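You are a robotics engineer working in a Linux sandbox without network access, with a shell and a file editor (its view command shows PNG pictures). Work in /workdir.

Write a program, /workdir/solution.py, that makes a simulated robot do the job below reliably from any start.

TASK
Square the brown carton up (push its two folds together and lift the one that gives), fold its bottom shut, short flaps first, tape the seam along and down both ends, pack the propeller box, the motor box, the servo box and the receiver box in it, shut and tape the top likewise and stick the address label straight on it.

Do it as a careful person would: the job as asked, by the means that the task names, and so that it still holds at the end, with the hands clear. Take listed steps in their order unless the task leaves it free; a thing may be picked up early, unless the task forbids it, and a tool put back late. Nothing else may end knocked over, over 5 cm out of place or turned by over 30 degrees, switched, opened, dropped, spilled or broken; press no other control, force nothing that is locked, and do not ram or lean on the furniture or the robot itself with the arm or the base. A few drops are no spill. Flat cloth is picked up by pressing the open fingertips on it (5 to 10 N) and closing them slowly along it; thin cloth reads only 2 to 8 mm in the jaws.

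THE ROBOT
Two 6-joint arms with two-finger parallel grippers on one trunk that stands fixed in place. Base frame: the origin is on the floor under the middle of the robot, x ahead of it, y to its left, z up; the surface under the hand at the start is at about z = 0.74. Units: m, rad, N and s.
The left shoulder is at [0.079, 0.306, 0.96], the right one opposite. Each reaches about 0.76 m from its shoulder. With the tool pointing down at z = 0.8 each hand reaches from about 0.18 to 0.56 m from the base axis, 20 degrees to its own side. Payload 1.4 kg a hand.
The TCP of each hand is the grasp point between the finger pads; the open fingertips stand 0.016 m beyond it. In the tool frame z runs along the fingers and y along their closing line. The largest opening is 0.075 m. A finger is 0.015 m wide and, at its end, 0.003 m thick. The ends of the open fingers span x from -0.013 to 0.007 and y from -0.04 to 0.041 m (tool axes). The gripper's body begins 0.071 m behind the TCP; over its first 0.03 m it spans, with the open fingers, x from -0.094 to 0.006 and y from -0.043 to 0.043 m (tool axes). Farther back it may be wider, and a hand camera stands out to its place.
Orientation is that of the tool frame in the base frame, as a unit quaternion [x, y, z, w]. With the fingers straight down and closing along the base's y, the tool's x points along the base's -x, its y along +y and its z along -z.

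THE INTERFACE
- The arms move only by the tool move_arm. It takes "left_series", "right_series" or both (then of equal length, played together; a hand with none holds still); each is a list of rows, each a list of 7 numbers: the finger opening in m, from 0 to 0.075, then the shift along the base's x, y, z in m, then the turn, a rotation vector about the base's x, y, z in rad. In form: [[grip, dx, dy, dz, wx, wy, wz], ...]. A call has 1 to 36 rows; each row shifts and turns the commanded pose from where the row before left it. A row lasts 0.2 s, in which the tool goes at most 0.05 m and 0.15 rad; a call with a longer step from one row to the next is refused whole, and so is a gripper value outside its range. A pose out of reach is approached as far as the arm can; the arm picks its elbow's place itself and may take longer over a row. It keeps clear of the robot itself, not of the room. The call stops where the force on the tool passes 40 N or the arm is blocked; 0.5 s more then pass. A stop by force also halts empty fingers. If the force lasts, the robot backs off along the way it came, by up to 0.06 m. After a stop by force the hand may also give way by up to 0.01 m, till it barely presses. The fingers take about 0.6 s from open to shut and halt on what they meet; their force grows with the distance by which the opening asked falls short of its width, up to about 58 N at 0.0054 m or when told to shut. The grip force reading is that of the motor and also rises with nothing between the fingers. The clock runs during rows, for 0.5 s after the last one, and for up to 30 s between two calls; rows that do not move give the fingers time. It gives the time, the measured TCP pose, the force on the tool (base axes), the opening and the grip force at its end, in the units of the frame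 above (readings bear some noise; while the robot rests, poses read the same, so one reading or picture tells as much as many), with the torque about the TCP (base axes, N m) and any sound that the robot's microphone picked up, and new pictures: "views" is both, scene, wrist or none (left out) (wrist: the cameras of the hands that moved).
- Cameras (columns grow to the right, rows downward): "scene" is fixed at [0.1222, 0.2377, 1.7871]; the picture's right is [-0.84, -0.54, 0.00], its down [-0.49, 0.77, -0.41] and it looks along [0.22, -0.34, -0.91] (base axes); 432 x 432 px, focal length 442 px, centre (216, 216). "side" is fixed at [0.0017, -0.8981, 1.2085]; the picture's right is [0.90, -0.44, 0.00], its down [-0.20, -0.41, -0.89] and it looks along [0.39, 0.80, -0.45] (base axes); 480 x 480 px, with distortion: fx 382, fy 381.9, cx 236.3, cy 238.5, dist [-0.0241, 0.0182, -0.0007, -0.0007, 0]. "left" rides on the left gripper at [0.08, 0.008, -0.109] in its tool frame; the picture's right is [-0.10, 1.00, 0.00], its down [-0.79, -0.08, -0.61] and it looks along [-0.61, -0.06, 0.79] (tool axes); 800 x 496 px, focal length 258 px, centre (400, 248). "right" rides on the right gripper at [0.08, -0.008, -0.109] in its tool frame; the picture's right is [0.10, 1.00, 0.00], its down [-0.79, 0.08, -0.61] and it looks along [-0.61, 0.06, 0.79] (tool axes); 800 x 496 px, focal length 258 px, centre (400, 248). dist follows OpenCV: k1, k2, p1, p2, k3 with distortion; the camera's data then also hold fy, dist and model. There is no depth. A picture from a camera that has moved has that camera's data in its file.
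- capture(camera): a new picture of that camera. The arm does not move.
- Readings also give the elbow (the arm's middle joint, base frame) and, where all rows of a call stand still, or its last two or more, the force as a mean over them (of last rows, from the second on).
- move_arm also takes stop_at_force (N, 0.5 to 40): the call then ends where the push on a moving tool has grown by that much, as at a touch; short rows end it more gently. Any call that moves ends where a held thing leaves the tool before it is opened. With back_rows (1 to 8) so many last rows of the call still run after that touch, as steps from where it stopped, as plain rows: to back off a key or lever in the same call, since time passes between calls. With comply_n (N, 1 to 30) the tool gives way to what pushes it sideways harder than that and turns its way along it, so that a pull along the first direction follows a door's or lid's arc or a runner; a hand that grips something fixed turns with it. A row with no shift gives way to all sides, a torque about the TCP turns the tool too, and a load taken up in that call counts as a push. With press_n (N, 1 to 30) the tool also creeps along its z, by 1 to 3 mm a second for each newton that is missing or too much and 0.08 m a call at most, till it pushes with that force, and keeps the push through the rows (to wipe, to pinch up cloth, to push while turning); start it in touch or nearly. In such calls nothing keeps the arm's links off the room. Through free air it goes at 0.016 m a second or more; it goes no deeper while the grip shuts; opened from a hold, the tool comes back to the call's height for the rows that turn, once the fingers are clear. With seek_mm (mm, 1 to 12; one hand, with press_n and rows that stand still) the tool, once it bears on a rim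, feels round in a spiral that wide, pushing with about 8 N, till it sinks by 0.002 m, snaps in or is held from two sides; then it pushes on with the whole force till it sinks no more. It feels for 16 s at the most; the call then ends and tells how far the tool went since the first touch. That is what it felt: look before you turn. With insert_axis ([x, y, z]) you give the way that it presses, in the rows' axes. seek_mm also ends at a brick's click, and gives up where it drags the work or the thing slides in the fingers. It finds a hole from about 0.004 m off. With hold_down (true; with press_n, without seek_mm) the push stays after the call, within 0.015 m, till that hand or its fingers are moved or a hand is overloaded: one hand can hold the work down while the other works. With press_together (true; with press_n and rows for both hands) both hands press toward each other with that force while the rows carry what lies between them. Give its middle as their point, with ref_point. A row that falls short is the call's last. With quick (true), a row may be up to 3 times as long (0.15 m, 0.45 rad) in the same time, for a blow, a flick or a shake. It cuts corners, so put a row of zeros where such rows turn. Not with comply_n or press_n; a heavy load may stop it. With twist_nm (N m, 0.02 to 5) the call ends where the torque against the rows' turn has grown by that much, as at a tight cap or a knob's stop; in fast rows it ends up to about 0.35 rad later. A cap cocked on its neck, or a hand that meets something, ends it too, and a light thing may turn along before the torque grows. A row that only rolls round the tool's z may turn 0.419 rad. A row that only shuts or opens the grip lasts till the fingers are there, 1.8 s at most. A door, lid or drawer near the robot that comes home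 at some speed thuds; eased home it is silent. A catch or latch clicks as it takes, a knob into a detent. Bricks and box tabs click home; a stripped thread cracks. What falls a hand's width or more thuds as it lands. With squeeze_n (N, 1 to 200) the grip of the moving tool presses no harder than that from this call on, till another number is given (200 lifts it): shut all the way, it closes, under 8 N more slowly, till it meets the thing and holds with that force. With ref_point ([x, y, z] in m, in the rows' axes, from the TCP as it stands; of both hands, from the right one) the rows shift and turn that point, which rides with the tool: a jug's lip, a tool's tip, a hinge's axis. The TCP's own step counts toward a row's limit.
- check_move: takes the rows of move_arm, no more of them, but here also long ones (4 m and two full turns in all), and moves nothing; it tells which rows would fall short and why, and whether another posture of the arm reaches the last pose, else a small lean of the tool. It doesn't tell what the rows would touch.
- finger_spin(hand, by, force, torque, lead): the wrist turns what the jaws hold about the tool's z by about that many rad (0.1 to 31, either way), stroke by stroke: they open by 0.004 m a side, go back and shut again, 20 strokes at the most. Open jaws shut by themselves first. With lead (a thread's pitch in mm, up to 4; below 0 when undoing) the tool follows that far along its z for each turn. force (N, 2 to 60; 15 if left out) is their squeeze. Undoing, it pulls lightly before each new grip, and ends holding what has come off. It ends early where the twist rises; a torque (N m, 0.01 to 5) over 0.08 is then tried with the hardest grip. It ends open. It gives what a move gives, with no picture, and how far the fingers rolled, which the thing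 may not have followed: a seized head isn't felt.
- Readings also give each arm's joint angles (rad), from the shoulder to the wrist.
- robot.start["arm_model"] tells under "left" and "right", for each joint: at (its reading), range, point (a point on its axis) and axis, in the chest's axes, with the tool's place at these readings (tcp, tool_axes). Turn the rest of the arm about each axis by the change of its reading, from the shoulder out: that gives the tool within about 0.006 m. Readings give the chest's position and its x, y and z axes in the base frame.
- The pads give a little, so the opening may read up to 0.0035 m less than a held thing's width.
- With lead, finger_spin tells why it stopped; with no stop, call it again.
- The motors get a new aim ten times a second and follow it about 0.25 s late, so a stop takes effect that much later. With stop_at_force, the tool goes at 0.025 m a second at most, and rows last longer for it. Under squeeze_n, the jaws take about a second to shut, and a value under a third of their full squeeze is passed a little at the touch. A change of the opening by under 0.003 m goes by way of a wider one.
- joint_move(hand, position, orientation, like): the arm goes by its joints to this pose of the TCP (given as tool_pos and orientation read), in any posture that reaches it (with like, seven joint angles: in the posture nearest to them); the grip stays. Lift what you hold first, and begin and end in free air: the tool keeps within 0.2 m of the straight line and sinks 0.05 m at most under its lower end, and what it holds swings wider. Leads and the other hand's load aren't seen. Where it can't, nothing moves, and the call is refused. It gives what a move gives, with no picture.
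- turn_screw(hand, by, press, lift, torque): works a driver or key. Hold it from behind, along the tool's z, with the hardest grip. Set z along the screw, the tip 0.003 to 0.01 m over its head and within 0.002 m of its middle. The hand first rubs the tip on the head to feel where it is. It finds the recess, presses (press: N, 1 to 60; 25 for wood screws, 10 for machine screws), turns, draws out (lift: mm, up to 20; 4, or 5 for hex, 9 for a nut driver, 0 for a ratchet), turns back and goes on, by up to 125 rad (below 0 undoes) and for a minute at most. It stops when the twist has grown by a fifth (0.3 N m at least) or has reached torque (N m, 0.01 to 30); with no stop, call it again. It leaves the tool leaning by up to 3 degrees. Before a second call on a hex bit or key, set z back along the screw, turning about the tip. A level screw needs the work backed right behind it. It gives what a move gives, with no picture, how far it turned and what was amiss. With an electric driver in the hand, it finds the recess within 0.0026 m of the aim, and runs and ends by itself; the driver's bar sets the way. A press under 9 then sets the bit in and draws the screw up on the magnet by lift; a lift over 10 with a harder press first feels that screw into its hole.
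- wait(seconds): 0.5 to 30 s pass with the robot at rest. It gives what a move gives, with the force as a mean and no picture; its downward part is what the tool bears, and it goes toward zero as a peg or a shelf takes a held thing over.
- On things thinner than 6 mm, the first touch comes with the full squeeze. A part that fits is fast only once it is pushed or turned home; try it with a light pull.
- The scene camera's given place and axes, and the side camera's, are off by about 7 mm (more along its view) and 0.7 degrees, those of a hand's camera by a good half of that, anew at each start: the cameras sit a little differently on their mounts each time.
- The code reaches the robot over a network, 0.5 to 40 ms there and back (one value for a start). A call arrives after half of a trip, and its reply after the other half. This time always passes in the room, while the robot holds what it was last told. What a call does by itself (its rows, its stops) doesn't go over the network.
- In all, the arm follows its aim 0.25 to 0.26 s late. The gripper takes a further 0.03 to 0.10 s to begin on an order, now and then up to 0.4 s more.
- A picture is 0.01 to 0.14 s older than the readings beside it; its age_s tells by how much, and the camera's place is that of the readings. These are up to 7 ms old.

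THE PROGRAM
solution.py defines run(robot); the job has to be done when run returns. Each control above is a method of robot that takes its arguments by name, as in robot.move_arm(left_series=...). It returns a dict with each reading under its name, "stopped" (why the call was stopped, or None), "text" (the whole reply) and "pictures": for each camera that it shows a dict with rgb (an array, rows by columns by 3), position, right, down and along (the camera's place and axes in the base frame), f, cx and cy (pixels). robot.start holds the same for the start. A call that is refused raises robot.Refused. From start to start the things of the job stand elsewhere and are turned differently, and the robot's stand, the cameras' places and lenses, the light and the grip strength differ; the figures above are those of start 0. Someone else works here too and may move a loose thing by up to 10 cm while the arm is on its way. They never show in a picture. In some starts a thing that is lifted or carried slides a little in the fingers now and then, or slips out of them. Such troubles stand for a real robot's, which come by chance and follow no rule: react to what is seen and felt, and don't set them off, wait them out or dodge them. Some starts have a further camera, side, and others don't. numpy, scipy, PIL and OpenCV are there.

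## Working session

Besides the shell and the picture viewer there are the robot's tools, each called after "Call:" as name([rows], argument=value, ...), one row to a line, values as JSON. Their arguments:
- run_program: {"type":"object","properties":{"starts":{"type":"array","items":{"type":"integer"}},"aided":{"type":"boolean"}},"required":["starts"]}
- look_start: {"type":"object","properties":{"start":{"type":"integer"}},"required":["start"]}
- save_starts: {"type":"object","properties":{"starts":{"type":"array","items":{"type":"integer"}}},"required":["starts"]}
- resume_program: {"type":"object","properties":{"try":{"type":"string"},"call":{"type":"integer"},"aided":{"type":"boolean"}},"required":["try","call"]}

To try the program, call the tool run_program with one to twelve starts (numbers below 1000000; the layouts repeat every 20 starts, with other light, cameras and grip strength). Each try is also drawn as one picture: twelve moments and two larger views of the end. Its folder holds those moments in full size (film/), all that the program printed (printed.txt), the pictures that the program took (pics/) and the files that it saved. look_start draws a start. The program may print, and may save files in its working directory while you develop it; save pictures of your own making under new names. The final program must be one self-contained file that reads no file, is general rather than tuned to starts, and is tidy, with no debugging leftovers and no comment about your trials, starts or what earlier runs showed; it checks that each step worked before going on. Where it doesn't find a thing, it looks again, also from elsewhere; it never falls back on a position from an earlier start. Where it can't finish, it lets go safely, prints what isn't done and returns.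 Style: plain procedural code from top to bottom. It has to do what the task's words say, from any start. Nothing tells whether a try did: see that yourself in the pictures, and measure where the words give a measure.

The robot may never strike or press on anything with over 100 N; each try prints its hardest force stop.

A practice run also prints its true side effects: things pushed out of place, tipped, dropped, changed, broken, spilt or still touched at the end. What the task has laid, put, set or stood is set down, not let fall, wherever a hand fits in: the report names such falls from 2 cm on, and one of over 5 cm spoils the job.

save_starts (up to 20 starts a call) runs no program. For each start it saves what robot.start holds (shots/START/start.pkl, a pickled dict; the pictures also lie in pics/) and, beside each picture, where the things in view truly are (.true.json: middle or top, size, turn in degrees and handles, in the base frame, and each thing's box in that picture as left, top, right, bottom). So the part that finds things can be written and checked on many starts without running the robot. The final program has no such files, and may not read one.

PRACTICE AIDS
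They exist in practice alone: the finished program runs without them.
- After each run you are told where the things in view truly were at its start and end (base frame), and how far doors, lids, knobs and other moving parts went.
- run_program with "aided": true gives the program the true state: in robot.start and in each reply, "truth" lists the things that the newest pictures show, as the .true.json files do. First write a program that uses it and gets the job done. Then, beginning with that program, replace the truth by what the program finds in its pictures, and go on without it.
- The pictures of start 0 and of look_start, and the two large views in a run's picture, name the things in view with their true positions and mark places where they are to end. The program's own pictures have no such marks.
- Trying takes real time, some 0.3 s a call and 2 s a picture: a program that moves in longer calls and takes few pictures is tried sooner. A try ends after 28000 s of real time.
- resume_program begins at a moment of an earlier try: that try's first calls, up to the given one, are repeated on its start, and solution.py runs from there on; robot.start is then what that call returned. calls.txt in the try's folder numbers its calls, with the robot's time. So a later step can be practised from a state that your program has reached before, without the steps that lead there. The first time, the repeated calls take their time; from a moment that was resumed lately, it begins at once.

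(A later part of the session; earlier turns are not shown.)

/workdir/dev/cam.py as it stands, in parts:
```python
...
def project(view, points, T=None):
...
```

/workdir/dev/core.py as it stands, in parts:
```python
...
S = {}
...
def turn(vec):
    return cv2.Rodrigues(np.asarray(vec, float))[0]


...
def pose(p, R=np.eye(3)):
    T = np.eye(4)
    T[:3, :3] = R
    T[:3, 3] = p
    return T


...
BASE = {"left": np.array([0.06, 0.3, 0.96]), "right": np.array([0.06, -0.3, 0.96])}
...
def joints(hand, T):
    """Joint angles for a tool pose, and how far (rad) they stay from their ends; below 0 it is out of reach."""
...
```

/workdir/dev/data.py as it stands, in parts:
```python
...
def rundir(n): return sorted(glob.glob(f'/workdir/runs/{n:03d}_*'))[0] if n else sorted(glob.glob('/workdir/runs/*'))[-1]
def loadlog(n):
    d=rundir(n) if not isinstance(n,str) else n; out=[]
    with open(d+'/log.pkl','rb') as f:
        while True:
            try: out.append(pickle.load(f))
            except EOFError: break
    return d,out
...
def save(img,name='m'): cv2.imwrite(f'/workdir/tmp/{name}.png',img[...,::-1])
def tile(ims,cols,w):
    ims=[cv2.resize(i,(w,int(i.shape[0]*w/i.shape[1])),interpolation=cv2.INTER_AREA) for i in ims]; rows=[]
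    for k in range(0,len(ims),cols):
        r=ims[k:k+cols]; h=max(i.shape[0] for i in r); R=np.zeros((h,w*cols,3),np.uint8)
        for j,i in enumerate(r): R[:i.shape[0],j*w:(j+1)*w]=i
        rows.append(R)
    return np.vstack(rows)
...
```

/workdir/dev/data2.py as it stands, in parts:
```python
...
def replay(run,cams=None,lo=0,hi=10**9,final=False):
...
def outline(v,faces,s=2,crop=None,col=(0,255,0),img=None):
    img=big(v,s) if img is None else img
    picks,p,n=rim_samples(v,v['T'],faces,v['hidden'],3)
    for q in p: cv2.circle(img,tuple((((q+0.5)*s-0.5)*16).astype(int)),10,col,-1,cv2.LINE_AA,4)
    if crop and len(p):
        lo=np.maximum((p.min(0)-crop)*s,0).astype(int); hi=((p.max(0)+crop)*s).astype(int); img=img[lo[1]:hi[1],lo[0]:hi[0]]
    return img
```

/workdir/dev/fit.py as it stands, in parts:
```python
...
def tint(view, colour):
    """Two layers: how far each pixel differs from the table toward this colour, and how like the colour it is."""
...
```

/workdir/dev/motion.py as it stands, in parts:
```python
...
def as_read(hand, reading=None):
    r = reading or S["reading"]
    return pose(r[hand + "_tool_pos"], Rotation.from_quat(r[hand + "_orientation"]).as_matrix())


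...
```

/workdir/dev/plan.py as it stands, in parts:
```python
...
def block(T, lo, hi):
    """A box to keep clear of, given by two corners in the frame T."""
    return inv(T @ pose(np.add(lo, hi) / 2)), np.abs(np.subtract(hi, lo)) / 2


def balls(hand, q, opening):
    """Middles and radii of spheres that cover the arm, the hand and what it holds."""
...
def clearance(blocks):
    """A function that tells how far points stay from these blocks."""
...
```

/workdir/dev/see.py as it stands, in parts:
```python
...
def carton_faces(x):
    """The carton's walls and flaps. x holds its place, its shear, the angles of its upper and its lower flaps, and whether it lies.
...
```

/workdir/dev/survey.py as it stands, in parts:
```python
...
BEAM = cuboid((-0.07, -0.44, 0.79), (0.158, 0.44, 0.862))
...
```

View /workdir/tmp/m.png

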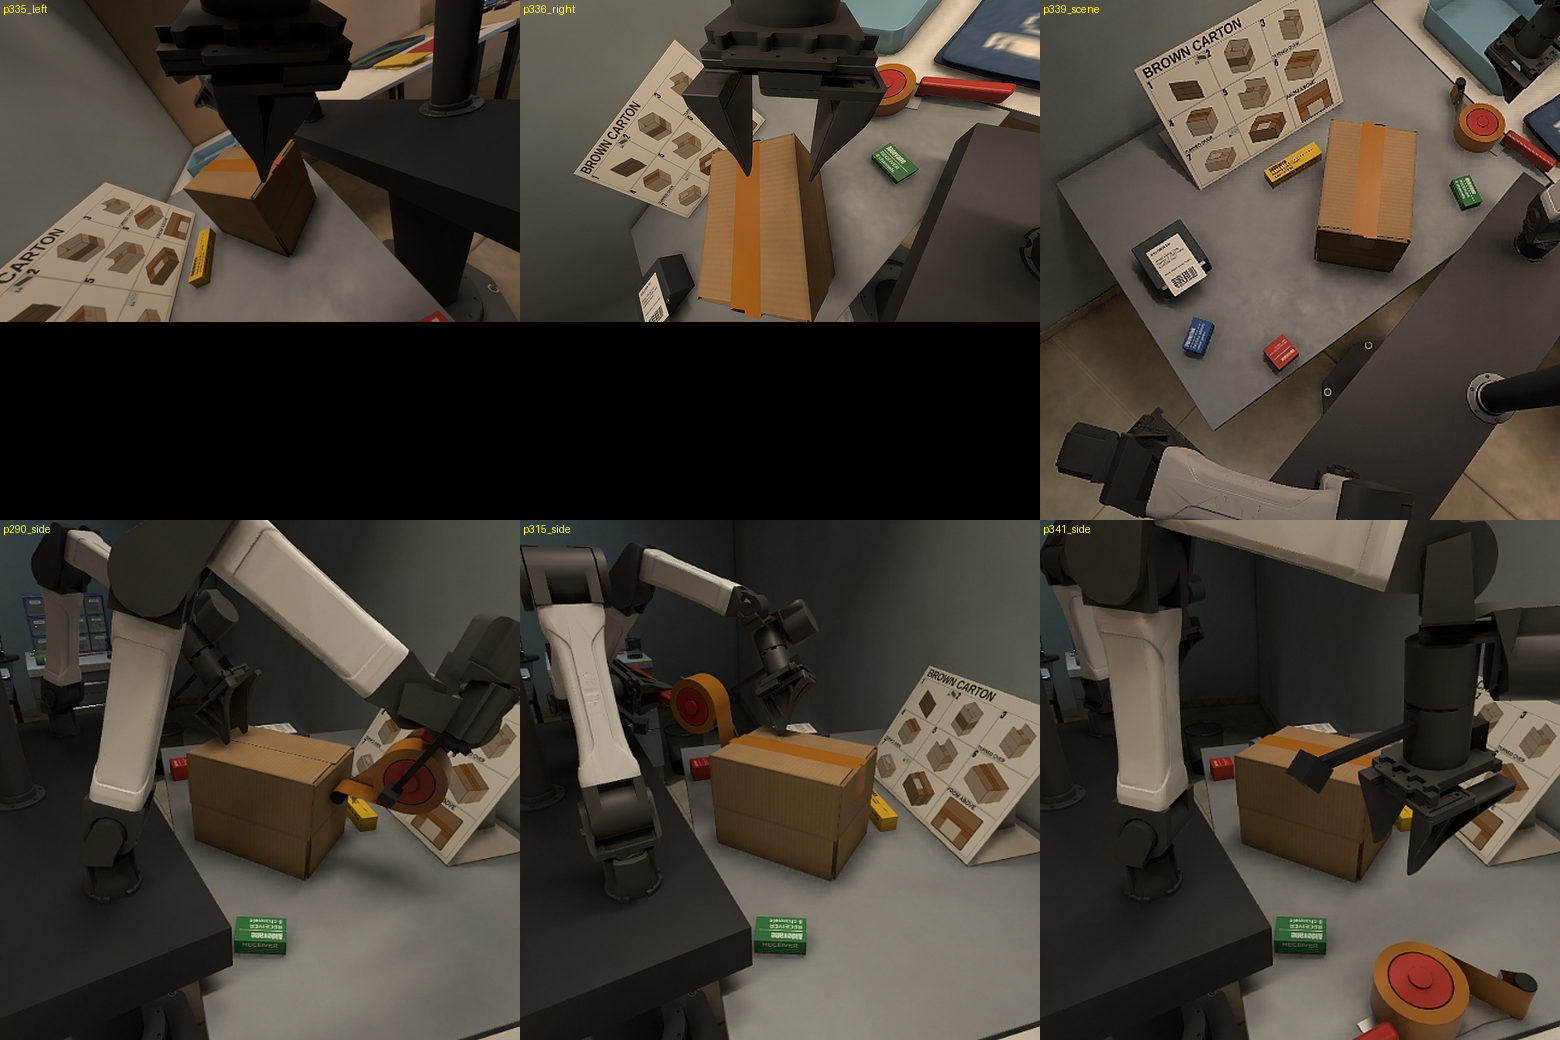

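```bash
cd /workdir/dev; python3 - <<'EOF'
s=open('data.py').read()
s=s.replace("d=rundir(n) if not isinstance(n,str) else n; out=[]","d=rundir(n) if not isinstance(n,str) else sorted(glob.glob('/workdir/runs/*'+n))[-1]; out=[]")
open('data.py','w').write(s)
EOF
cat > t_tint.py <<'EOF'
from data2 import *
from see import *
ims=[]
for v in list(replay('067_start2',None,194,198))+list(replay('067_start2',None,335,339)):
    d,L=loadlog('067_start2'); x=[e for e in L if e[0]>=(199 if v['k']<200 else 340)][0][4]['carton']
    F=carton_faces(x); p=project(v,F.reshape(-1,3)); lo=np.maximum(p.min(0)-25,0).astype(int); hi=(p.max(0)+25).astype(int)
    lin=v['smooth']/v['grey']; u,w=np.moveaxis(-np.diff(np.log(lin+0.03)),-1,0)
    g=lambda a:np.repeat(np.clip(a*255,0,255).astype(np.uint8)[...,None],3,2)
    for im in (outline(v,F,1),g(tint(v,'brown')[...,1]),g(u*2),g(w*1.5),g(lin[...,0]-lin[...,2])): ims.append(im[lo[1]:hi[1],lo[0]:hi[0]])
    print(v['k'],v['grey'])
save(tile(ims,10,160))
EOF
python3 t_tint.py; cd ..; dev/G 067_start6 76 88; dev/G 067_start2 88 100
```

```text
194 [107.4837  98.7419  89.2405]
195 [130.1866 120.6453 107.2225]
198 [123.6652 113.7254 103.3022]
335 [107.4837  98.7419  89.2405]
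336 [130.1866 120.6453 107.2225]
339 [123.6652 113.7254 103.3022]
#76 t=123 travel<hover R e=-5,-3,1 a=2 F=-3,0,1 g=44.7 
#77 t=124 settle<hover R e=-2,-2,1 a=1 F=-4,1,1 g=44.7 
#78 t=124 settle<hover R e=-0,-2,0 a=1 F=0,-2,2 g=44.7 
  > bare 0
#80 t=126 lower<meet_folds L e=-3,-1,12 a=1 F=-5,3,17 g=0.2 R e=-1,-1,2 a=1 F=0,0,1 g=44.7 
#81 t=126 settle<meet_folds L e=-7,0,18 a=2 F=-14,5,25 g=0.2 
#82 t=127 settle<meet_folds L e=-13,2,22 a=4 F=-16,6,29 g=0.2 R e=-1,-1,1 a=1 F=1,0,0 g=44.7 
#83 t=128 settle<meet_folds L e=-19,3,28 a=6 F=-17,7,34 g=0.2 
#84 t=129 lower<meet_folds L e=-15,0,56 a=5 F=-3,1,12 g=0.4 R e=-1,-1,17 a=1 F=1,-0,-2 g=44.7  STOP row 2 (left hand): passed its limit at 45 N (the readings are from after the stop)
Trouble: stopped in row 2 (left hand): the force on the tool passed its limit at 45 N (the readings are from after the stop); the commanded pose is now the measured one
  > TROUBLE stopped in row 2 (left hand): the force on the tool passed its limit at 45 N (the readings are from after the stop); the commanded pose is now the measured one @ play<go_both<lower<meet_folds<open_u
  > show trouble mid 0.453 -0.178 0.007 yaw -99 tilt 0 LW=2
#87 t=131 back_off<<module> L e=-1,0,0 a=0 F=5,-1,-0 g=14.8 
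#88 t=133 back_off<<module> L e=-3,1,-12 a=1 F=1,-0,-0 g=14.8 
#88 t=145 push_folds<open_up L e=9,46,-22 a=14 F=5,26,12 g=0.0 R e=-5,-47,-37 a=18 F=-5,-24,-1 g=47.1 
#89 t=147 push_folds<open_up L e=4,13,-6 a=4 F=2,6,2 g=0.0 R e=-3,-21,-15 a=7 F=-2,-10,1 g=45.8 
  > sunk -0.0009
#90 t=150 push_folds<open_up L e=2,5,-0 a=1 F=2,5,4 g=0.0 R e=-6,-20,-9 a=7 F=-2,-15,17 g=45.4 
#91 t=152 push_folds<open_up L e=0,15,-6 a=4 F=-2,7,1 g=0.0 R e=-1,2,3 a=1 F=-2,-1,8 g=45.0 
#92 t=153 push_folds<open_up L e=1,15,-5 a=4 F=-1,6,1 g=0.0 R e=-4,12,17 a=6 F=1,-1,13 g=44.6 
#93 t=155 bend_over<open_up R e=-5,29,34 a=14 F=1,-1,25 g=43.7 
#94 t=157 bend_over<open_up L e=3,-1,-5 a=1 F=0,0,-1 g=0.0 
#95 t=159 travel<park L e=5,-2,1 a=1 F=2,1,1 g=0.0 
#96 t=163 bend_over<open_up R e=-6,3,12 a=3 F=0,-6,27 g=44.6 
#97 t=166 bend_over<open_up R e=3,8,7 a=3 F=1,1,6 g=45.9 
#98 t=168 bend_over<open_up R e=2,-2,-5 a=1 F=1,0,-1 g=45.2 
#99 t=172 travel<see_carton L e=-3,4,-3 a=2 F=-2,1,-1 g=0.0 
#100 t=175 travel<see_carton R e=2,1,-1 a=2 F=1,1,1 g=45.2 
```

View /workdir/tmp/m.png

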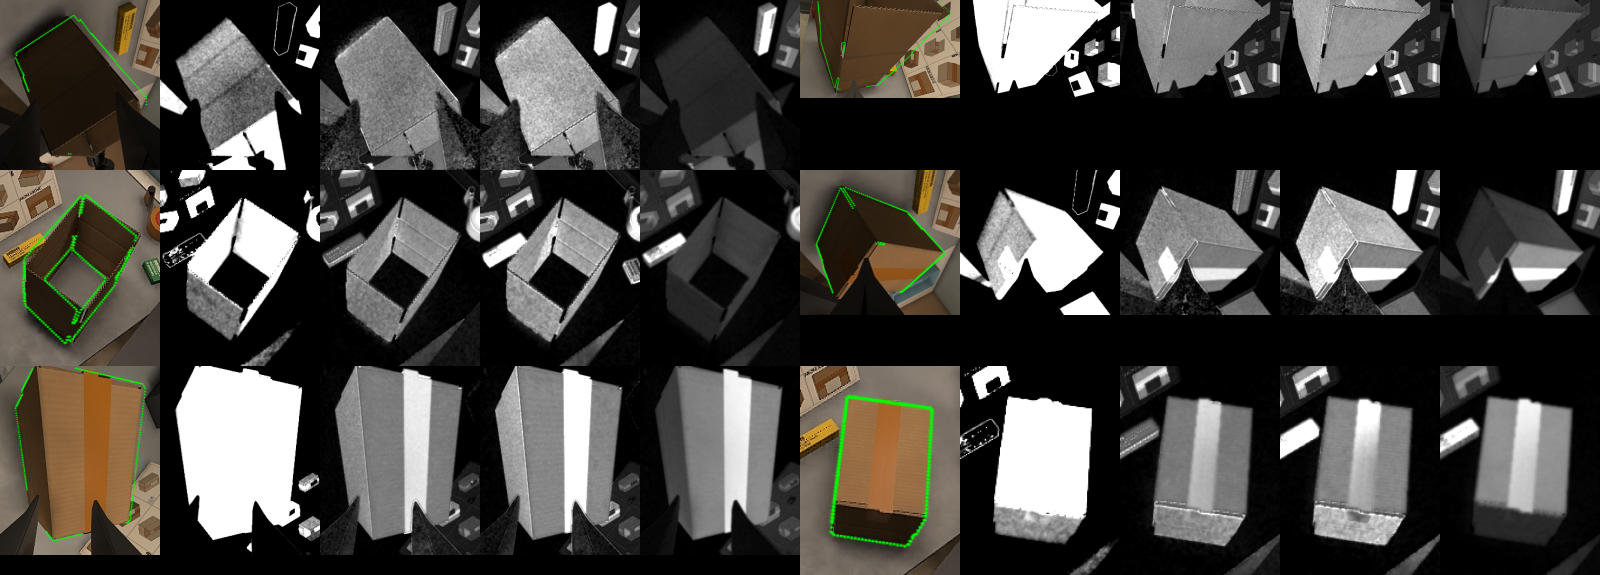

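```bash
cd /workdir; python3 dev/mont.py 067_start6 2 700 85 86; cd dev; cat > t_x.py <<'EOF'
from data2 import *
from see import *
for r,k in(('067_start5',29),('067_start18',27)):
    d,L=loadlog(r); e=[e for e in L if e[0]==k][0]; p=[e for e in L if e[0]==k-2][0]
    S.update(e[4]); T=as_read('right',p[3]); T=p[4]['sent']['right'] if 0 else [e for e in L if e[0]==k-1][0][4]['sent']['right']
    S['reading']=e[3]; print(e[3]['text'][:0], e[3]['left_tool_pos'])
    for i,row in enumerate(e[2]['right_series']):
        T=pose(T[:3,3]+row[1:4],turn(row[4:])@T[:3,:3]); q,room=joints('right',T); P,rad=balls('right',q,0.075)
        up=np.vstack([P[-3:],BASE['right'],BASE['right']-0.06*Z]); D=np.linalg.norm(P[:-10,None]-up,axis=2)-rad[:-10,None]
        print(i+1,T[:3,3],q.round(2),round(room,2),D.min().round(3),np.unravel_index(D.argmin(),D.shape),(clearance([block(np.eye(4),BEAM[0],BEAM[-1])])(P)-rad).min().round(3))
EOF
python3 t_x.py
```

```text
(1400, 700)
 [0.2675, 0.4227, 0.9794]
1 [ 0.3175 -0.2177  0.9651] [ 0.45 -0.67  2.56  0.59  0.02 -1.9 ] 0.16 0.162 (np.int64(7), np.int64(3)) 0.105
2 [ 0.2993 -0.2135  0.9605] [ 0.56 -0.7   2.57  0.66 -0.07 -1.88] 0.18 0.147 (np.int64(7), np.int64(3)) 0.095
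3 [ 0.2824 -0.2122  0.9576] [ 0.67 -0.74  2.58  0.73 -0.17 -1.86] 0.2 0.131 (np.int64(7), np.int64(3)) 0.088
4 [ 0.2675 -0.2133  0.9566] [ 0.78 -0.77  2.6   0.8  -0.26 -1.84] 0.22 0.116 (np.int64(7), np.int64(3)) 0.084
5 [ 0.2549 -0.216   0.9576] [ 0.89 -0.81  2.61  0.87 -0.36 -1.82] 0.24 0.101 (np.int64(7), np.int64(3)) 0.082
6 [ 0.2447 -0.2196  0.9603] [ 1.   -0.84  2.62  0.94 -0.45 -1.8 ] 0.26 0.088 (np.int64(7), np.int64(3)) 0.08
7 [ 0.237  -0.2235  0.9649] [ 1.11 -0.88  2.64  1.01 -0.55 -1.79] 0.27 0.075 (np.int64(7), np.int64(3)) 0.08
8 [ 0.2315 -0.227   0.9713] [ 1.21 -0.92  2.65  1.08 -0.64 -1.77] 0.28 0.065 (np.int64(7), np.int64(3)) 0.08
9 [ 0.2278 -0.2293  0.9792] [ 1.31 -0.96  2.67  1.14 -0.74 -1.77] 0.29 0.058 (np.int64(7), np.int64(3)) 0.082
10 [ 0.2255 -0.2302  0.9885] [ 1.41 -1.    2.68  1.2  -0.83 -1.76] 0.29 0.055 (np.int64(7), np.int64(3)) 0.084
11 [ 0.2239 -0.2292  0.9991] [ 1.51 -1.05  2.7   1.26 -0.93 -1.77] 0.28 0.056 (np.int64(7), np.int64(3)) 0.087
12 [ 0.2224 -0.2263  1.0106] [ 1.6  -1.12  2.72  1.3  -1.02 -1.8 ] 0.23 0.062 (np.int64(7), np.int64(3)) 0.091
 [0.269, 0.4052, 0.9811]
1 [ 0.2098 -0.2354  1.0238] [ 1.04 -0.98  2.35  1.3  -0.34 -1.66] 0.24 0.083 (np.int64(7), np.int64(3)) 0.105
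2 [ 0.1935 -0.2249  1.0087] [ 1.29 -1.01  2.41  1.33 -0.41 -1.55] 0.2 0.066 (np.int64(7), np.int64(3)) 0.103
3 [ 0.1795 -0.217   0.9953] [ 1.53 -1.04  2.47  1.37 -0.48 -1.44] 0.16 0.05 (np.int64(7), np.int64(3)) 0.101
4 [ 0.1679 -0.21    0.9835] [ 1.77 -1.06  2.53  1.41 -0.55 -1.33] 0.13 0.035 (np.int64(7), np.int64(3)) 0.091
```

View /workdir/tmp/m.png

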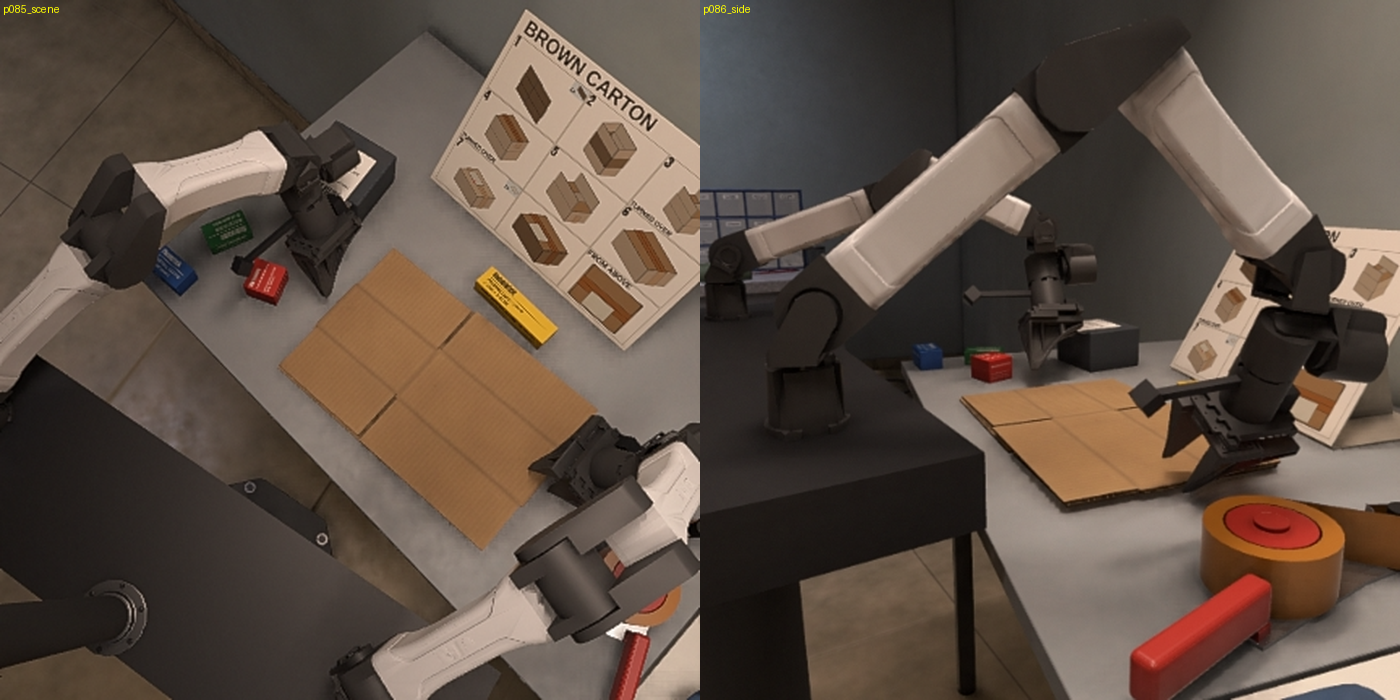

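```bash
cd /workdir; ls dev_old | tr '\n' ' '; grep -l "135" runs/0[2-4]*/solution.py 2>/dev/null | tr '\n' ' '; ls runs/044_start2 | head -20; grep -n "135\|wall" runs/045_start2/log.txt | cut -c1-200 | tail -22
```

```text
L V __pycache__ body.py cam.py clear.py core.py data.py devtools.py dry.py fit.py flaps.py handle.py label.py mont.py motion.py off.py old pack.py plan.py rd.py rect.py survey.py t_box.py t_cal.py t_cal3.py t_cal4.py t_cal5.py t_cal6.py t_clamp.py t_col.py t_flap.py t_flat.py t_fric.py t_gun.py t_gun2.py t_gun3.py t_hold.py t_lab.py t_lay.py t_log.py t_long.py t_pack.py t_piv.py t_pose.py t_pose2.py t_pose3.py t_pose4.py t_prop.py t_short.py t_top.py t_tum.py t_tum2.py t_vp.py tape.py tt.py runs/024_start2/solution.py runs/025_start2/solution.py runs/026_start2/solution.py runs/029_start2/solution.py calls.txt
film
film.png
log.pkl
log.txt
p091_scene.png
p105_scene.png
p113_scene.png
pics
printed.txt
solution.py
22:== MARK up call 115 wall 43
```

```bash
cd /workdir; grep -n -B22 -A14 "135" dev_old/*.py | grep -v "^dev_old/t_" | cut -c1-220 | head -90; dev/G 067_start2 150 166; dev/G 067_start2 180 193
```

```text
dev_old/survey.py-14-    """A new picture with its corrected camera pose, its colour measures and a mask of the robot."""
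dev_old/survey.py-15-    return seen(camera, S["robot"].capture(camera=camera)["pictures"][camera])
dev_old/survey.py-16-
dev_old/survey.py-17-
dev_old/survey.py-18-def seen(camera, picture):
dev_old/survey.py-19-    view = view_of(picture)
dev_old/survey.py-20-    view["camera"] = camera
dev_old/survey.py-21-    view["T"] = measured(camera) @ S["mount"][camera] if camera in HANDS else S["mount"][camera]
dev_old/survey.py-22-    prepare(view, S["grey"].get(camera))
dev_old/survey.py-23-    others = [p for h in HANDS if h != camera for p in arm_parts(h, measured(h), gap(h))]
dev_old/survey.py-24-    view["hidden"] = paint(view, others + [BEAM, POST], 16 if camera in HANDS else 5)
dev_old/survey.py-25-    if camera in HANDS:
dev_old/survey.py-26-        view["read"] = as_read(camera)
dev_old/survey.py-27-        view["hidden"] |= paint(view, [apply(measured(camera), p) for p in hand_parts(camera, gap(camera))[:6]], 14)
dev_old/survey.py-28-    return view
dev_old/survey.py-29-
dev_old/survey.py-30-
dev_old/survey.py-31-def flat_faces():
dev_old/survey.py-32-    """The upper layer of the flat carton. Its middle is the origin, y points to the left fold, x to the top flaps."""
dev_old/survey.py-33-    left, slot = (LONG + WIDE) / 2 + 0.0016, (LONG - WIDE) / 2
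dev_old/survey.py-34-
dev_old/survey.py-35-    def quad(y0, y1, x0, x1):
dev_old/survey.py:36:        return [[x, y, np.interp(y, [slot, left], [0.0135, 0.007])] for x, y in ((x0, y0), (x0, y1), (x1, y1), (x1, y0))]
dev_old/survey.py-37-
dev_old/survey.py-38-    faces = [quad(slot, left, -0.047, 0.047), quad(-left, slot, -HIGH / 2, HIGH / 2)]
dev_old/survey.py-39-    for s in (-1, 1):
dev_old/survey.py:40:        faces += [quad(slot + 0.0033, left - 0.0037, s * 0.047, s * 0.1358), quad(0.0037 - left, slot - 0.0033, s * HIGH / 2, s * 0.1358)]
dev_old/survey.py-41-    return np.array(faces)
dev_old/survey.py-42-
dev_old/survey.py-43-
dev_old/survey.py-44-def table_map(view, image, height, step=0.005):
dev_old/survey.py-45-    """The picture laid out on a level plane: its values, where they are known, and the places of the cells."""
dev_old/survey.py-46-    cells = np.dstack([*np.meshgrid(np.arange(-0.05, 0.9, step), np.arange(-0.85, 0.5, step), indexing="ij")])
dev_old/survey.py-47-    cells = np.dstack([cells, np.full(cells.shape[:2], height)])
dev_old/survey.py-48-    px = project(view, cells)
dev_old/survey.py-49-    known = ((cells - view["T"][:3, 3]) @ view["T"][:3, 2] > 0.03) & ((px > 1) & (px < np.array(image.shape[1::-1]) - 2)).all(-1)
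dev_old/survey.py-50-    return sample(image, px), known & (sample(view["hidden"], px) == 0), cells
dev_old/survey.py-51-
dev_old/survey.py-52-
dev_old/survey.py-53-def match_flat(view, near=None):
dev_old/survey.py-54-    """The place (x, y, yaw) where the flat carton's outline best covers the brown of a picture, and how well."""
dev_old/survey.py-55-    like, known, cells = table_map(view, view["card"][..., 1], TABLE + 0.01)
dev_old/survey.py-56-    vote = ((2 * like - 1) * known).astype(np.float32)
dev_old/survey.py-57-    allowed = (cells[..., 0] > 0.15) & (cells[..., 0] < 0.7) & (np.abs(cells[..., 1]) < 0.5)
dev_old/survey.py-58-    if near is not None:
dev_old/survey.py-59-        allowed &= np.linalg.norm(cells[..., :2] - near[:2], axis=-1) < 0.13
dev_old/survey.py-60-    grid = np.dstack(np.meshgrid(*[np.arange(-58, 59) * 0.005] * 2, indexing="ij"))
dev_old/survey.py-61-    best = (-np.inf,)
dev_old/survey.py-62-    for yaw in np.radians(np.arange(-45, 46, 3)) if near is None else near[2] + np.radians(np.arange(-15, 16, 3)):
dev_old/survey.py:63:        beyond = (np.abs(grid @ turn(yaw * Z)[:2, :2]) - [0.1358, 0.205]).max(-1)
dev_old/survey.py-64-        kernel = np.where(beyond < 0, np.where(beyond > -0.025, 1, 0.3), np.where(beyond < 0.025, -1, 0)).astype(np.float32)
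dev_old/survey.py-65-        score = np.where(allowed, cv2.filter2D(vote, -1, kernel / np.abs(kernel).sum(), borderType=cv2.BORDER_CONSTANT), -1)
dev_old/survey.py-66-        k = np.unravel_index(score.argmax(), score.shape)
dev_old/survey.py-67-        if score[k] > best[0]:
dev_old/survey.py-68-            best = (score[k], np.array([*cells[k][:2], yaw]))
dev_old/survey.py-69-    return best[1], best[0]
dev_old/survey.py-70-
dev_old/survey.py-71-
dev_old/survey.py-72-def find_flat(view):
dev_old/survey.py-73-    place, score = match_flat(view)
dev_old/survey.py-74-    place, _, tally = fit_outline(lambda x: (apply(frame(*x), flat_faces()), [view["T"]]), place, [0.02, 0.02, 0.1], [view], (6, 4, 3, 2))
dev_old/survey.py-75-    return place, score, tally[0]
dev_old/survey.py-76-
dev_old/survey.py-77-
--
--
#150 t=241 lower<meet_folds L e=-6,1,6 a=1 F=-2,3,6 g=0.1 R e=-2,-4,0 a=1 F=0,1,1 g=44.7 
  > table [-0.002 -0.009]
#151 t=242 lower<meet_folds L e=-6,2,2 a=1 F=-3,2,2 g=0.1 R e=-2,-4,-2 a=1 F=2,-3,0 g=44.7 
#152 t=243 settle<meet_folds L e=-5,1,2 a=1 F=-4,2,2 g=0.1 R e=-1,-4,-3 a=1 F=2,-2,-0 g=44.7 
#153 t=243 settle<meet_folds L e=-4,-0,3 a=1 F=2,-0,3 g=0.1 R e=0,-5,-3 a=1 F=3,-3,-1 g=44.7 
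#154 t=244 settle<meet_folds L e=-4,-1,3 a=1 F=4,-0,4 g=0.1 R e=-1,-5,-3 a=1 F=4,-2,-1 g=44.7 
#155 t=245 push_folds<open_up L e=-5,4,2 a=1 F=-4,4,3 g=0.1 R e=-1,-6,-4 a=1 F=-0,-1,-1 g=44.7 
#156 t=246 push_folds<open_up L e=-1,6,-2 a=2 F=5,1,1 g=0.1 R e=-3,-6,-4 a=2 F=3,-1,-0 g=44.7 
  > sunk 0.0068
#157 t=247 push_folds<open_up L e=-1,2,-0 a=1 F=1,1,-0 g=0.1 R e=-2,-1,-1 a=1 F=-1,-0,-0 g=44.7 
#158 t=248 push_folds<open_up L e=-2,1,-2 a=0 F=3,-2,-2 g=0.1 R e=1,-1,-1 a=1 F=2,0,-2 g=44.7 
#159 t=250 push_folds<open_up L e=-3,1,3 a=1 F=0,0,2 g=0.1 R e=-3,-2,-1 a=1 F=3,-3,0 g=44.7 
#160 t=251 bend_over<open_up R e=-2,7,10 a=4 F=1,-1,8 g=45.1 
#161 t=253 bend_over<open_up L e=-1,-2,-3 a=1 F=1,0,-1 g=0.1 
#162 t=256 travel<park L e=2,-2,1 a=2 F=2,0,1 g=0.1 
#163 t=259 bend_over<open_up R e=-5,-3,2 a=1 F=-5,-3,5 g=44.7 
#164 t=262 bend_over<open_up R e=-1,8,9 a=5 F=-2,1,7 g=45.2 
#165 t=264 bend_over<open_up R e=1,-3,-4 a=1 F=1,-0,-0 g=44.9 
#166 t=268 travel<see_carton L e=-6,4,-2 a=3 F=-2,1,-2 g=0.1 
#180 t=290 settle<hover R e=-1,-4,-2 a=1 F=1,-0,-0 g=0.1 
  > bare 0
#182 t=291 clamp_and_carry<stand_up L e=2,4,4 a=2 F=-0,8,1 g=74.6 R e=-3,-5,-2 a=1 F=-0,-7,0 g=0.1 
#183 t=293 carry<clamp_and_carry L e=13,14,-8 a=7 F=3,9,3 g=74.7 R e=-1,-15,-16 a=6 F=-1,-6,0 g=0.1 
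  > carry (-1, 0) [[ 0.005  0.007 -0.008] [ 0.001 -0.001  0.   ]] 0.0085
#184 t=294 carry<clamp_and_carry L e=9,15,-13 a=7 F=1,8,-3 g=74.7 R e=-3,-14,-17 a=6 F=-0,-8,-1 g=0.1 
  > carry (0, 0.02) [[ 0.007  0.006  0.002] [ 0.002 -0.002  0.001]] 0.009
#185 t=296 carry<clamp_and_carry L e=7,14,-14 a=7 F=-0,7,-3 g=74.7 R e=-1,-16,-20 a=7 F=-1,-8,-2 g=0.1 
  > carry (np.float64(0.3333333333333333), 0.025) [[-0.005  0.01  -0.005] [ 0.001  0.001  0.003]] 0.0088
#186 t=299 carry<clamp_and_carry L e=2,13,-12 a=6 F=-3,9,0 g=74.7 R e=-1,-17,-20 a=7 F=-2,-9,-2 g=0.1 
  > carry (np.float64(0.6666666666666666), 0.025) [[-0.005  0.01  -0.001] [ 0.004  0.001  0.001]] 0.0083
#187 t=301 carry<clamp_and_carry L e=-3,11,-9 a=5 F=-4,8,-1 g=74.7 R e=0,-16,-15 a=7 F=1,-9,0 g=0.1 
  > carry (np.float64(1.0), 0.025) [[-0.001  0.006  0.004] [ 0.003 -0.    -0.003]] 0.0065
#188 t=302 carry<clamp_and_carry L e=-4,11,-9 a=5 F=-4,8,0 g=74.7 R e=1,-16,-15 a=7 F=-0,-9,0 g=0.1 
  > carry (1, 0.016) [[ 0.001  0.006  0.001] [ 0.001 -0.001 -0.001]] 0.0068
#189 t=303 carry<clamp_and_carry L e=-8,13,-8 a=5 F=-0,10,1 g=74.8 R e=1,-14,-12 a=6 F=-0,-10,3 g=0.1 
  > carry (1, 0.007) [[ 0.004  0.004 -0.   ] [ 0.    -0.003 -0.004]] 0.0069
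#190 t=304 carry<clamp_and_carry L e=-5,0,1 a=0 F=-2,1,0 g=74.7 R e=-1,-1,2 a=1 F=-2,2,0 g=0.1 
  > carry (1, 0.005) [[ 0.005  0.     0.003] [-0.006  0.002  0.   ]] -0.002
#191 t=306 clamp_and_carry<stand_up L e=-3,-1,-2 a=1 F=2,-1,-1 g=74.7 R e=3,-2,1 a=1 F=-3,2,-0 g=0.1 
#192 t=308 travel<see_carton L e=-3,-3,0 a=2 F=3,-0,1 g=74.7 
#193 t=312 travel<see_carton R e=1,-3,-2 a=1 F=1,-2,-2 g=0.1 
```

```bash
cd /workdir; grep -n "def " dev_old/handle.py | head -30; sed -n '/^def open_up/,/^def clamp/p' dev_old/handle.py | cut -c1-200; cat runs/045_start2/log.txt | grep -v pics | cut -c1-170 | head -30
```

```text
6:def heading(C):
10:def clamp_axes(lean, pitch):
16:def fingertip(T):
20:def tumble(C, spot, shut):
29:    def hands(t, lift, off=0):
37:    def carry(steps, force, speed):
68:def pinch_pose(hand, F, top, off=0, bent=1):
74:def set_square(F, top, spot):
82:    def hands(*steps, **options):
resumed; off by [array([0. , 0.4, 0.1]), array([-0.1,  0.1,  0. ])]
        at [ 0.384 -0.153  0.089] yaw -13.4 phi 90.0 side 0.4 
       [-1  0] [[-1, 5, -7], [1, 1, 1]] at [ 0.385 -0.153  0.089] yaw -13.4 phi 90.0 side 0.0 
       [0.   0.02] [[4, 5, 4], [2, 0, 3]] at [ 0.381 -0.153  0.102] yaw -12.8 phi 91.3 side -1.5 BW=94 LW=86 RW=86
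       [0.33 0.02] [[-1, 8, -3], [2, 2, 2]] at [ 0.376 -0.154  0.165] yaw -6.1 phi 119.3 side -0.3 BW=93 LW=87 RW=87
       [0.67 0.02] [[-4, 7, -3], [1, 3, -1]] at [ 0.371 -0.153  0.184] yaw 0.6 phi 148.2 side 0.9 BW=93 LW=87 RW=87
       [1.   0.02] [[-1, 4, 3], [4, 2, -2]] at [ 0.36  -0.15   0.157] yaw 7.0 phi 178.8 side 0.9 BW=93 LW=87 RW=87
       [2.   0.02] [[-9, 9, -11], [10, -5, -7]] at [ 0.388 -0.131  0.149] yaw 40.6 phi 177.9 side 6.3 BW=115 LW=65 RW=65
       [2.   0.01] [[-9, 11, -8], [10, -9, -8]] at [ 0.391 -0.128  0.143] yaw 43.5 phi 178.9 side 3.2 BW=117 LW=63 RW=63
       [2. 0.] [[3, 4, 11], [-7, 0, 6]] at [ 0.39  -0.128  0.136] yaw 44.8 phi 180.1 side -0.0 BW=115 LW=65 RW=65
       up at [ 0.39  -0.128  0.136] yaw 44.8 phi 180.1 side -0.0 BW=115 LW=65 RW=65
== MARK up call 115 wall 43
```

```bash
cd /workdir; for r in 019 020 021; do echo "-- $r"; grep -v "pics" runs/${r}_start2/log.txt | cut -c1-190 | tail -22; done; sed -n '/def run/,$p' runs/021_start2/solution.py | cut -c1-200
```

```text
-- 019
        wall 5.7 [0.404, -0.028, 0.742] -102.0 0 [ -2 210  -1] [   1 -193   16] 
       after wall 2.0 [0.404, -0.029, 0.742] -102.0 0 [  1 226  -3] [   4 -210    5] 
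(0, 0.004, 20) [array([ -1.3, 218.5,  -2.2]), array([   0.8, -196.2,    4.4])]
[array([ -1.1, 212.8,  -1.4]), array([   0.8, -191.2,    6.1])]
        wall 5.4 [0.405, -0.026, 0.742] -102.0 0 [ -1 213  -1] [   1 -191   16] 
       after wall 2.0 [0.405, -0.026, 0.742] -102.0 0 [  0 228  -3] [   4 -207    4] 
(0, 0.004, 27) [array([ -1. , 221.9,  -2.5]), array([   0.3, -192.3,    4.2])]
[array([ -1.6, 214.1,  -1.2]), array([  -0.5, -186.7,    6.8])]
        wall 5.9 [0.406, -0.023, 0.742] -102.0 0 [ -2 214  -1] [   0 -186   18] 
       after wall 2.0 [0.406, -0.023, 0.742] -102.0 0 [  0 230  -3] [   4 -205    4] 
(0.002, 0.006, 20) [array([ -0.5, 223.9,  -0.8]), array([   0.3, -190.5,    5. ])]
[array([ -1.3, 218.5,  -0.3]), array([   3. , -185.5,    7.2])]
        wall 5.0 [0.407, -0.021, 0.742] -102.0 0 [ -1 218   0] [   3 -185   17] 
       after wall 2.0 [0.406, -0.021, 0.742] -102.0 0 [  0 236  -3] [   4 -202    5] 
(0.002, 0.004, 27) [array([ -0.9, 225.7,  -0.1]), array([  -2.1, -188.3,    2.6])]
[array([ -0.8, 217.9,   1.3]), array([  -5. , -182.6,    4.4])]
        wall 5.5 [0.407, -0.019, 0.742] -103.0 0 [ -1 218   1] [  -5 -182   15] 
       after wall 2.0 [0.408, -0.019, 0.742] -103.0 0 [ -1 239   0] [   2 -200    3] 
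(0, 0.01, 20) [array([  0.7, 227. ,  -2.6]), array([  -1.7, -184.4,   10.9])]
[array([  0.4, 182.7,  18.2]), array([  -6.3, -141.9,   36.4])]
        wall 2.0 [0.404, -0.042, 0.742] -103.0 0 [  1 182  18] [  -7 -141   48] 
       after wall 2.0 [0.404, -0.042, 0.742] -103.0 0 [  4 234  -3] [   1 -194   12] 
-- 020
#95 t=129.5 R e=[-10 -26  -6] a=8.3 F=[ -1 -19  20] g=0.0456 
       pressed wall 50.2 [0.399, -0.078, 0.742] -103.0 0 [  2 167  -3] [  -1 -161  141] 
#98 t=133.6 L e=[ 1 -8  0] a=1.8 F=[-1 -1  0] g=0.0001  {'heard': 'thud'}
       left away wall 10.5 [0.417, -0.008, 0.742] -103.0 0 [  3 322 200] [   2 -135  147] 
#100 t=134.6 
== MARK held call 100 wall 69
#101 t=136.6 R e=[-4  0  0] a=1.7 F=[-3 -1  0] g=0.0448 
       ('bent', 120) wall 10.5 [0.417, -0.008, 0.742] -103.0 0 [  1 323 199] [ -4 -46 139] 
#104 t=138.7 R e=[ 2 -4 -2] a=1.8 F=[0 0 1] g=0.0448 
       back wall 10.5 [0.417, -0.008, 0.742] -103.0 0 [  1 323 199] [   6 -135  147] 
#106 t=141.9 R e=[-3 -1  1] a=1.4 F=[-3 -2  0] g=0.0448 
       ('bent', 140) wall 10.5 [0.417, -0.008, 0.742] -103.0 0 [  0 324 199] [ -4   0 108] 
#109 t=145.1 R e=[ 1 -3 -2] a=1.7 F=[-1  1  0] g=0.0448 
       back wall 10.5 [0.417, -0.008, 0.742] -103.0 0 [  0 324 199] [   5 -135  146] 
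#111 t=148.3 R e=[-2 -1  0] a=1.4 F=[-3 -1  1] g=0.0448 
       ('bent', 150) wall 10.5 [0.417, -0.008, 0.742] -103.0 0 [  0 324 199] [-2 17 85] 
#114 t=151.6 R e=[ 1 -4 -2] a=1.6 F=[0 0 1] g=0.0448 
       back wall 10.5 [0.417, -0.008, 0.742] -103.0 0 [  0 324 199] [   5 -135  147] 
#116 t=153.6 R e=[ 0 -4 -5] a=1.6 F=[ 0  0 -2] g=0.0448 
       free wall 10.5 [0.417, -0.008, 0.742] -103.0 0 [  0 324 199] [   1 -123  207] 
#119 t=154.8 
== MARK free call 119 wall 88
-- 021
#66 t=98.6 R e=[-3  8 10] a=3.9 F=[-1 -1  9] g=0.0455 
       pressed wall 90.2 [0.379, -0.133, 0.744] -102.0 1 [ -1 110   1] [  -2 -123  159] 
#69 t=102.7 L e=[ 2 -3 -1] a=1.4 F=[-4  1 -2] g=0.0001 
       left away wall 89.1 [0.379, -0.133, 0.742] -102.0 0 [  3 328 199] [  -1 -123  158] 
#71 t=103.8 
== MARK held call 71 wall 32
#72 t=105.7 R e=[0 4 4] a=2.7 F=[-2  0  3] g=0.0448 
       ('bent', 120) wall 120.1 [0.379, -0.13, 0.742] -102.0 0 [  1 329 200] [ -2 -40 142] 
#75 t=107.8 R e=[-1  9  9] a=4.4 F=[0 0 7] g=0.0449 
       back wall 120.1 [0.382, -0.138, 0.742] -103.0 0 [  1 329 200] [   0 -122  158] 
#77 t=111.2 R e=[-2  2 10] a=2.8 F=[ -1 -10  19] g=0.0447 
       ('bent', 140) wall 135.0 [0.384, -0.125, 0.742] -103.0 0 [  1 329 200] [ -3   3 117] 
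#80 t=114.5 R e=[ 0 10  9] a=4.1 F=[0 1 7] g=0.0453 
       back wall 135.0 [0.384, -0.135, 0.742] -103.0 0 [  1 329 200] [   1 -121  158] 
#82 t=118.7 R e=[-4 11 34] a=7.8 F=[ 0 -4  9] g=0.0445  STOP row 13 (right hand): passed its limit at 42 N (the readings are from after the stop)
       ('bent', 150) wall 135.0 [0.389, -0.097, 0.742] -104.0 0 [  1 328 200] [ -7  30 119] 
#85 t=122.4 R e=[0 7 7] a=3.2 F=[-1  2  6] g=0.0453 
       back wall 135.0 [0.384, -0.152, 0.742] -103.0 0 [  1 328 200] [   1 -124  156] 
#87 t=124.4 R e=[-1 -3 -5] a=1.5 F=[ 0  0 -2] g=0.0448 
       free wall 90.2 [0.384, -0.152, 0.742] -103.0 0 [  1 329 200] [  -1 -123  207] 
#90 t=125.6 
== MARK free call 90 wall 61
def run(robot):
    boot(robot,'008',43); K=frame(*S['place']); c,a=K[:3,0],K[:3,1]; S['robot'].quiet=True
    lean=lambda d: rot(c,d)@aim(-Z,-c)
    RL=lean(-32); g=0.045
    P=lambda y,z:apply(K,[0,y,z])
    outer=np.array([-0.0025,-g/2,0.016]); inner=np.array([-0.0025,g/2,0.016]); mid=np.array([-0.0025,0,0.016])
    at=lambda p,R,q: pose(p-R@q,R)
    H=lambda: [np.round(apply(inv(K)@measured(h),q)*1e3,1) for h,q in zip(HANDS,(mid,outer))]
    go('right',shifted(aimed('right'),0.05*Z)); go('right',at(P(-0.216,0.03),lean(30),outer),grip=g)
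    zl,zr=-0.0026,0.0002
    tests=((0,0.0055,24),)
    for hl,hr,F in tests:
        y0=apply(inv(K),thing('brown carton')['centre'])[1]-0.085
        G={'left':tip(P(y0+0.209,zl+hl),RL),'right':at(P(y0-0.213,zr+hr),lean(30),outer)}
        go_both([G['left']],[G['right']],speed=0.05); settle(G,0.0008,3)
        G={'left':shifted(G['left'],-0.002*a),'right':shifted(G['right'],0.005*a)}
        go_both([shifted(aimed('left'),-0.006*a)],[shifted(aimed('right'),0.007*a)],speed=0.03); print((hl,hr,F),H())
        lead={h:aimed(h)[:3,3]-G[h][:3,3] for h in HANDS}
        def both(up,F):
            return bearing('left',shifted(G['left'],lead['left']),-F*a-2*Z),bearing('right',shifted(G['right'],lead['right']+up*Z),F*a,outer)
        go_both(*zip(*[both(*p) for p in ((0,4),(0,F))]),speed=0.05,spin=0.2); print(H())
        go_both(*zip(*[both(*p) for p in ((0.012,F),)]),speed=0.03,spin=0.2); st()
        opened=thing('brown carton left wall')['now']>3
        if (hl,hr,F)==tests[-1]: break
        go_both(*zip(*[both(*p) for p in ((0.006,10),(-0.002,8),(-0.002,0))]),speed=0.05,spin=0.2)
        go_both([shifted(aimed('left'),0.007*a)],[shifted(aimed('right'),-0.025*a)],speed=0.05); st('after')
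    if not opened: return
    S['robot'].quiet=False
    def both(d,F,s=0,up=0):
        s=s*(0.1+y0)-y0; lam=np.interp(d,[30,80],[30,40]); e=np.interp(d,[45,90],[0.002,0.026])
        t=np.radians(d); sl=np.radians(max(d,90-lam))
        p=P(-0.037-s-0.17*np.cos(t)+e*np.cos(sl),0.003+up+0.17*np.sin(t)-e*np.sin(sl))
        return bearing('left',tip(P(0.207-s,zl+up),RL),-F*a-2*Z*(up==0)),bearing('right',at(p,lean(lam),outer),F*a+1*Z,outer)
    for seq in ([(8,20),(12,16),(20,12),(30,9)],[(45,6),(60,4)],[(62,4,0,0.012),(70,3,0.5,0.012),(80,2,1,0.012)],[(90,2,1,0.004)]):
        go_both(*zip(*[both(*p) for p in seq]),speed=0.06,spin=0.2); st(seq[-1]); print(H()); snap('side')
    s=0.1
    def top(d,F,up=0):
        t=np.radians(d); lam=(180-d)/2-5
        return bearing('right',at(P(-0.035-s-0.17*np.cos(t)+np.interp(d,[90,150],[0.033,0.031]),0.007+0.17*np.sin(t)+up),lean(lam),inner),-F*Z,inner)
    go('right',top(90,8),speed=0.04); st('pressed'); snap('side')
    go('left',tip(P(0.235-s,0.02),RL),tip(P(0.27-s,0.1),RL),tip(P(0.33,0.2),lean(-10)),speed=0.1); st('left away'); mark('held')
    if thing('brown carton left wall')['now']<70: return
    for most in (120,140,150):
        go('right',*[top(d,np.interp(d,[100,130],[8,3])) for d in np.linspace(90,most,7)],speed=0.08); st(('bent',most)); snap('side')
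        go('right',*[top(d,np.interp(d,[100,130],[8,3])) for d in np.linspace(most,90,7)],speed=0.08); st('back')
    go('right',top(90,0),top(90,0,0.05),speed=0.05); st('free'); snap('side'); mark('free')
```

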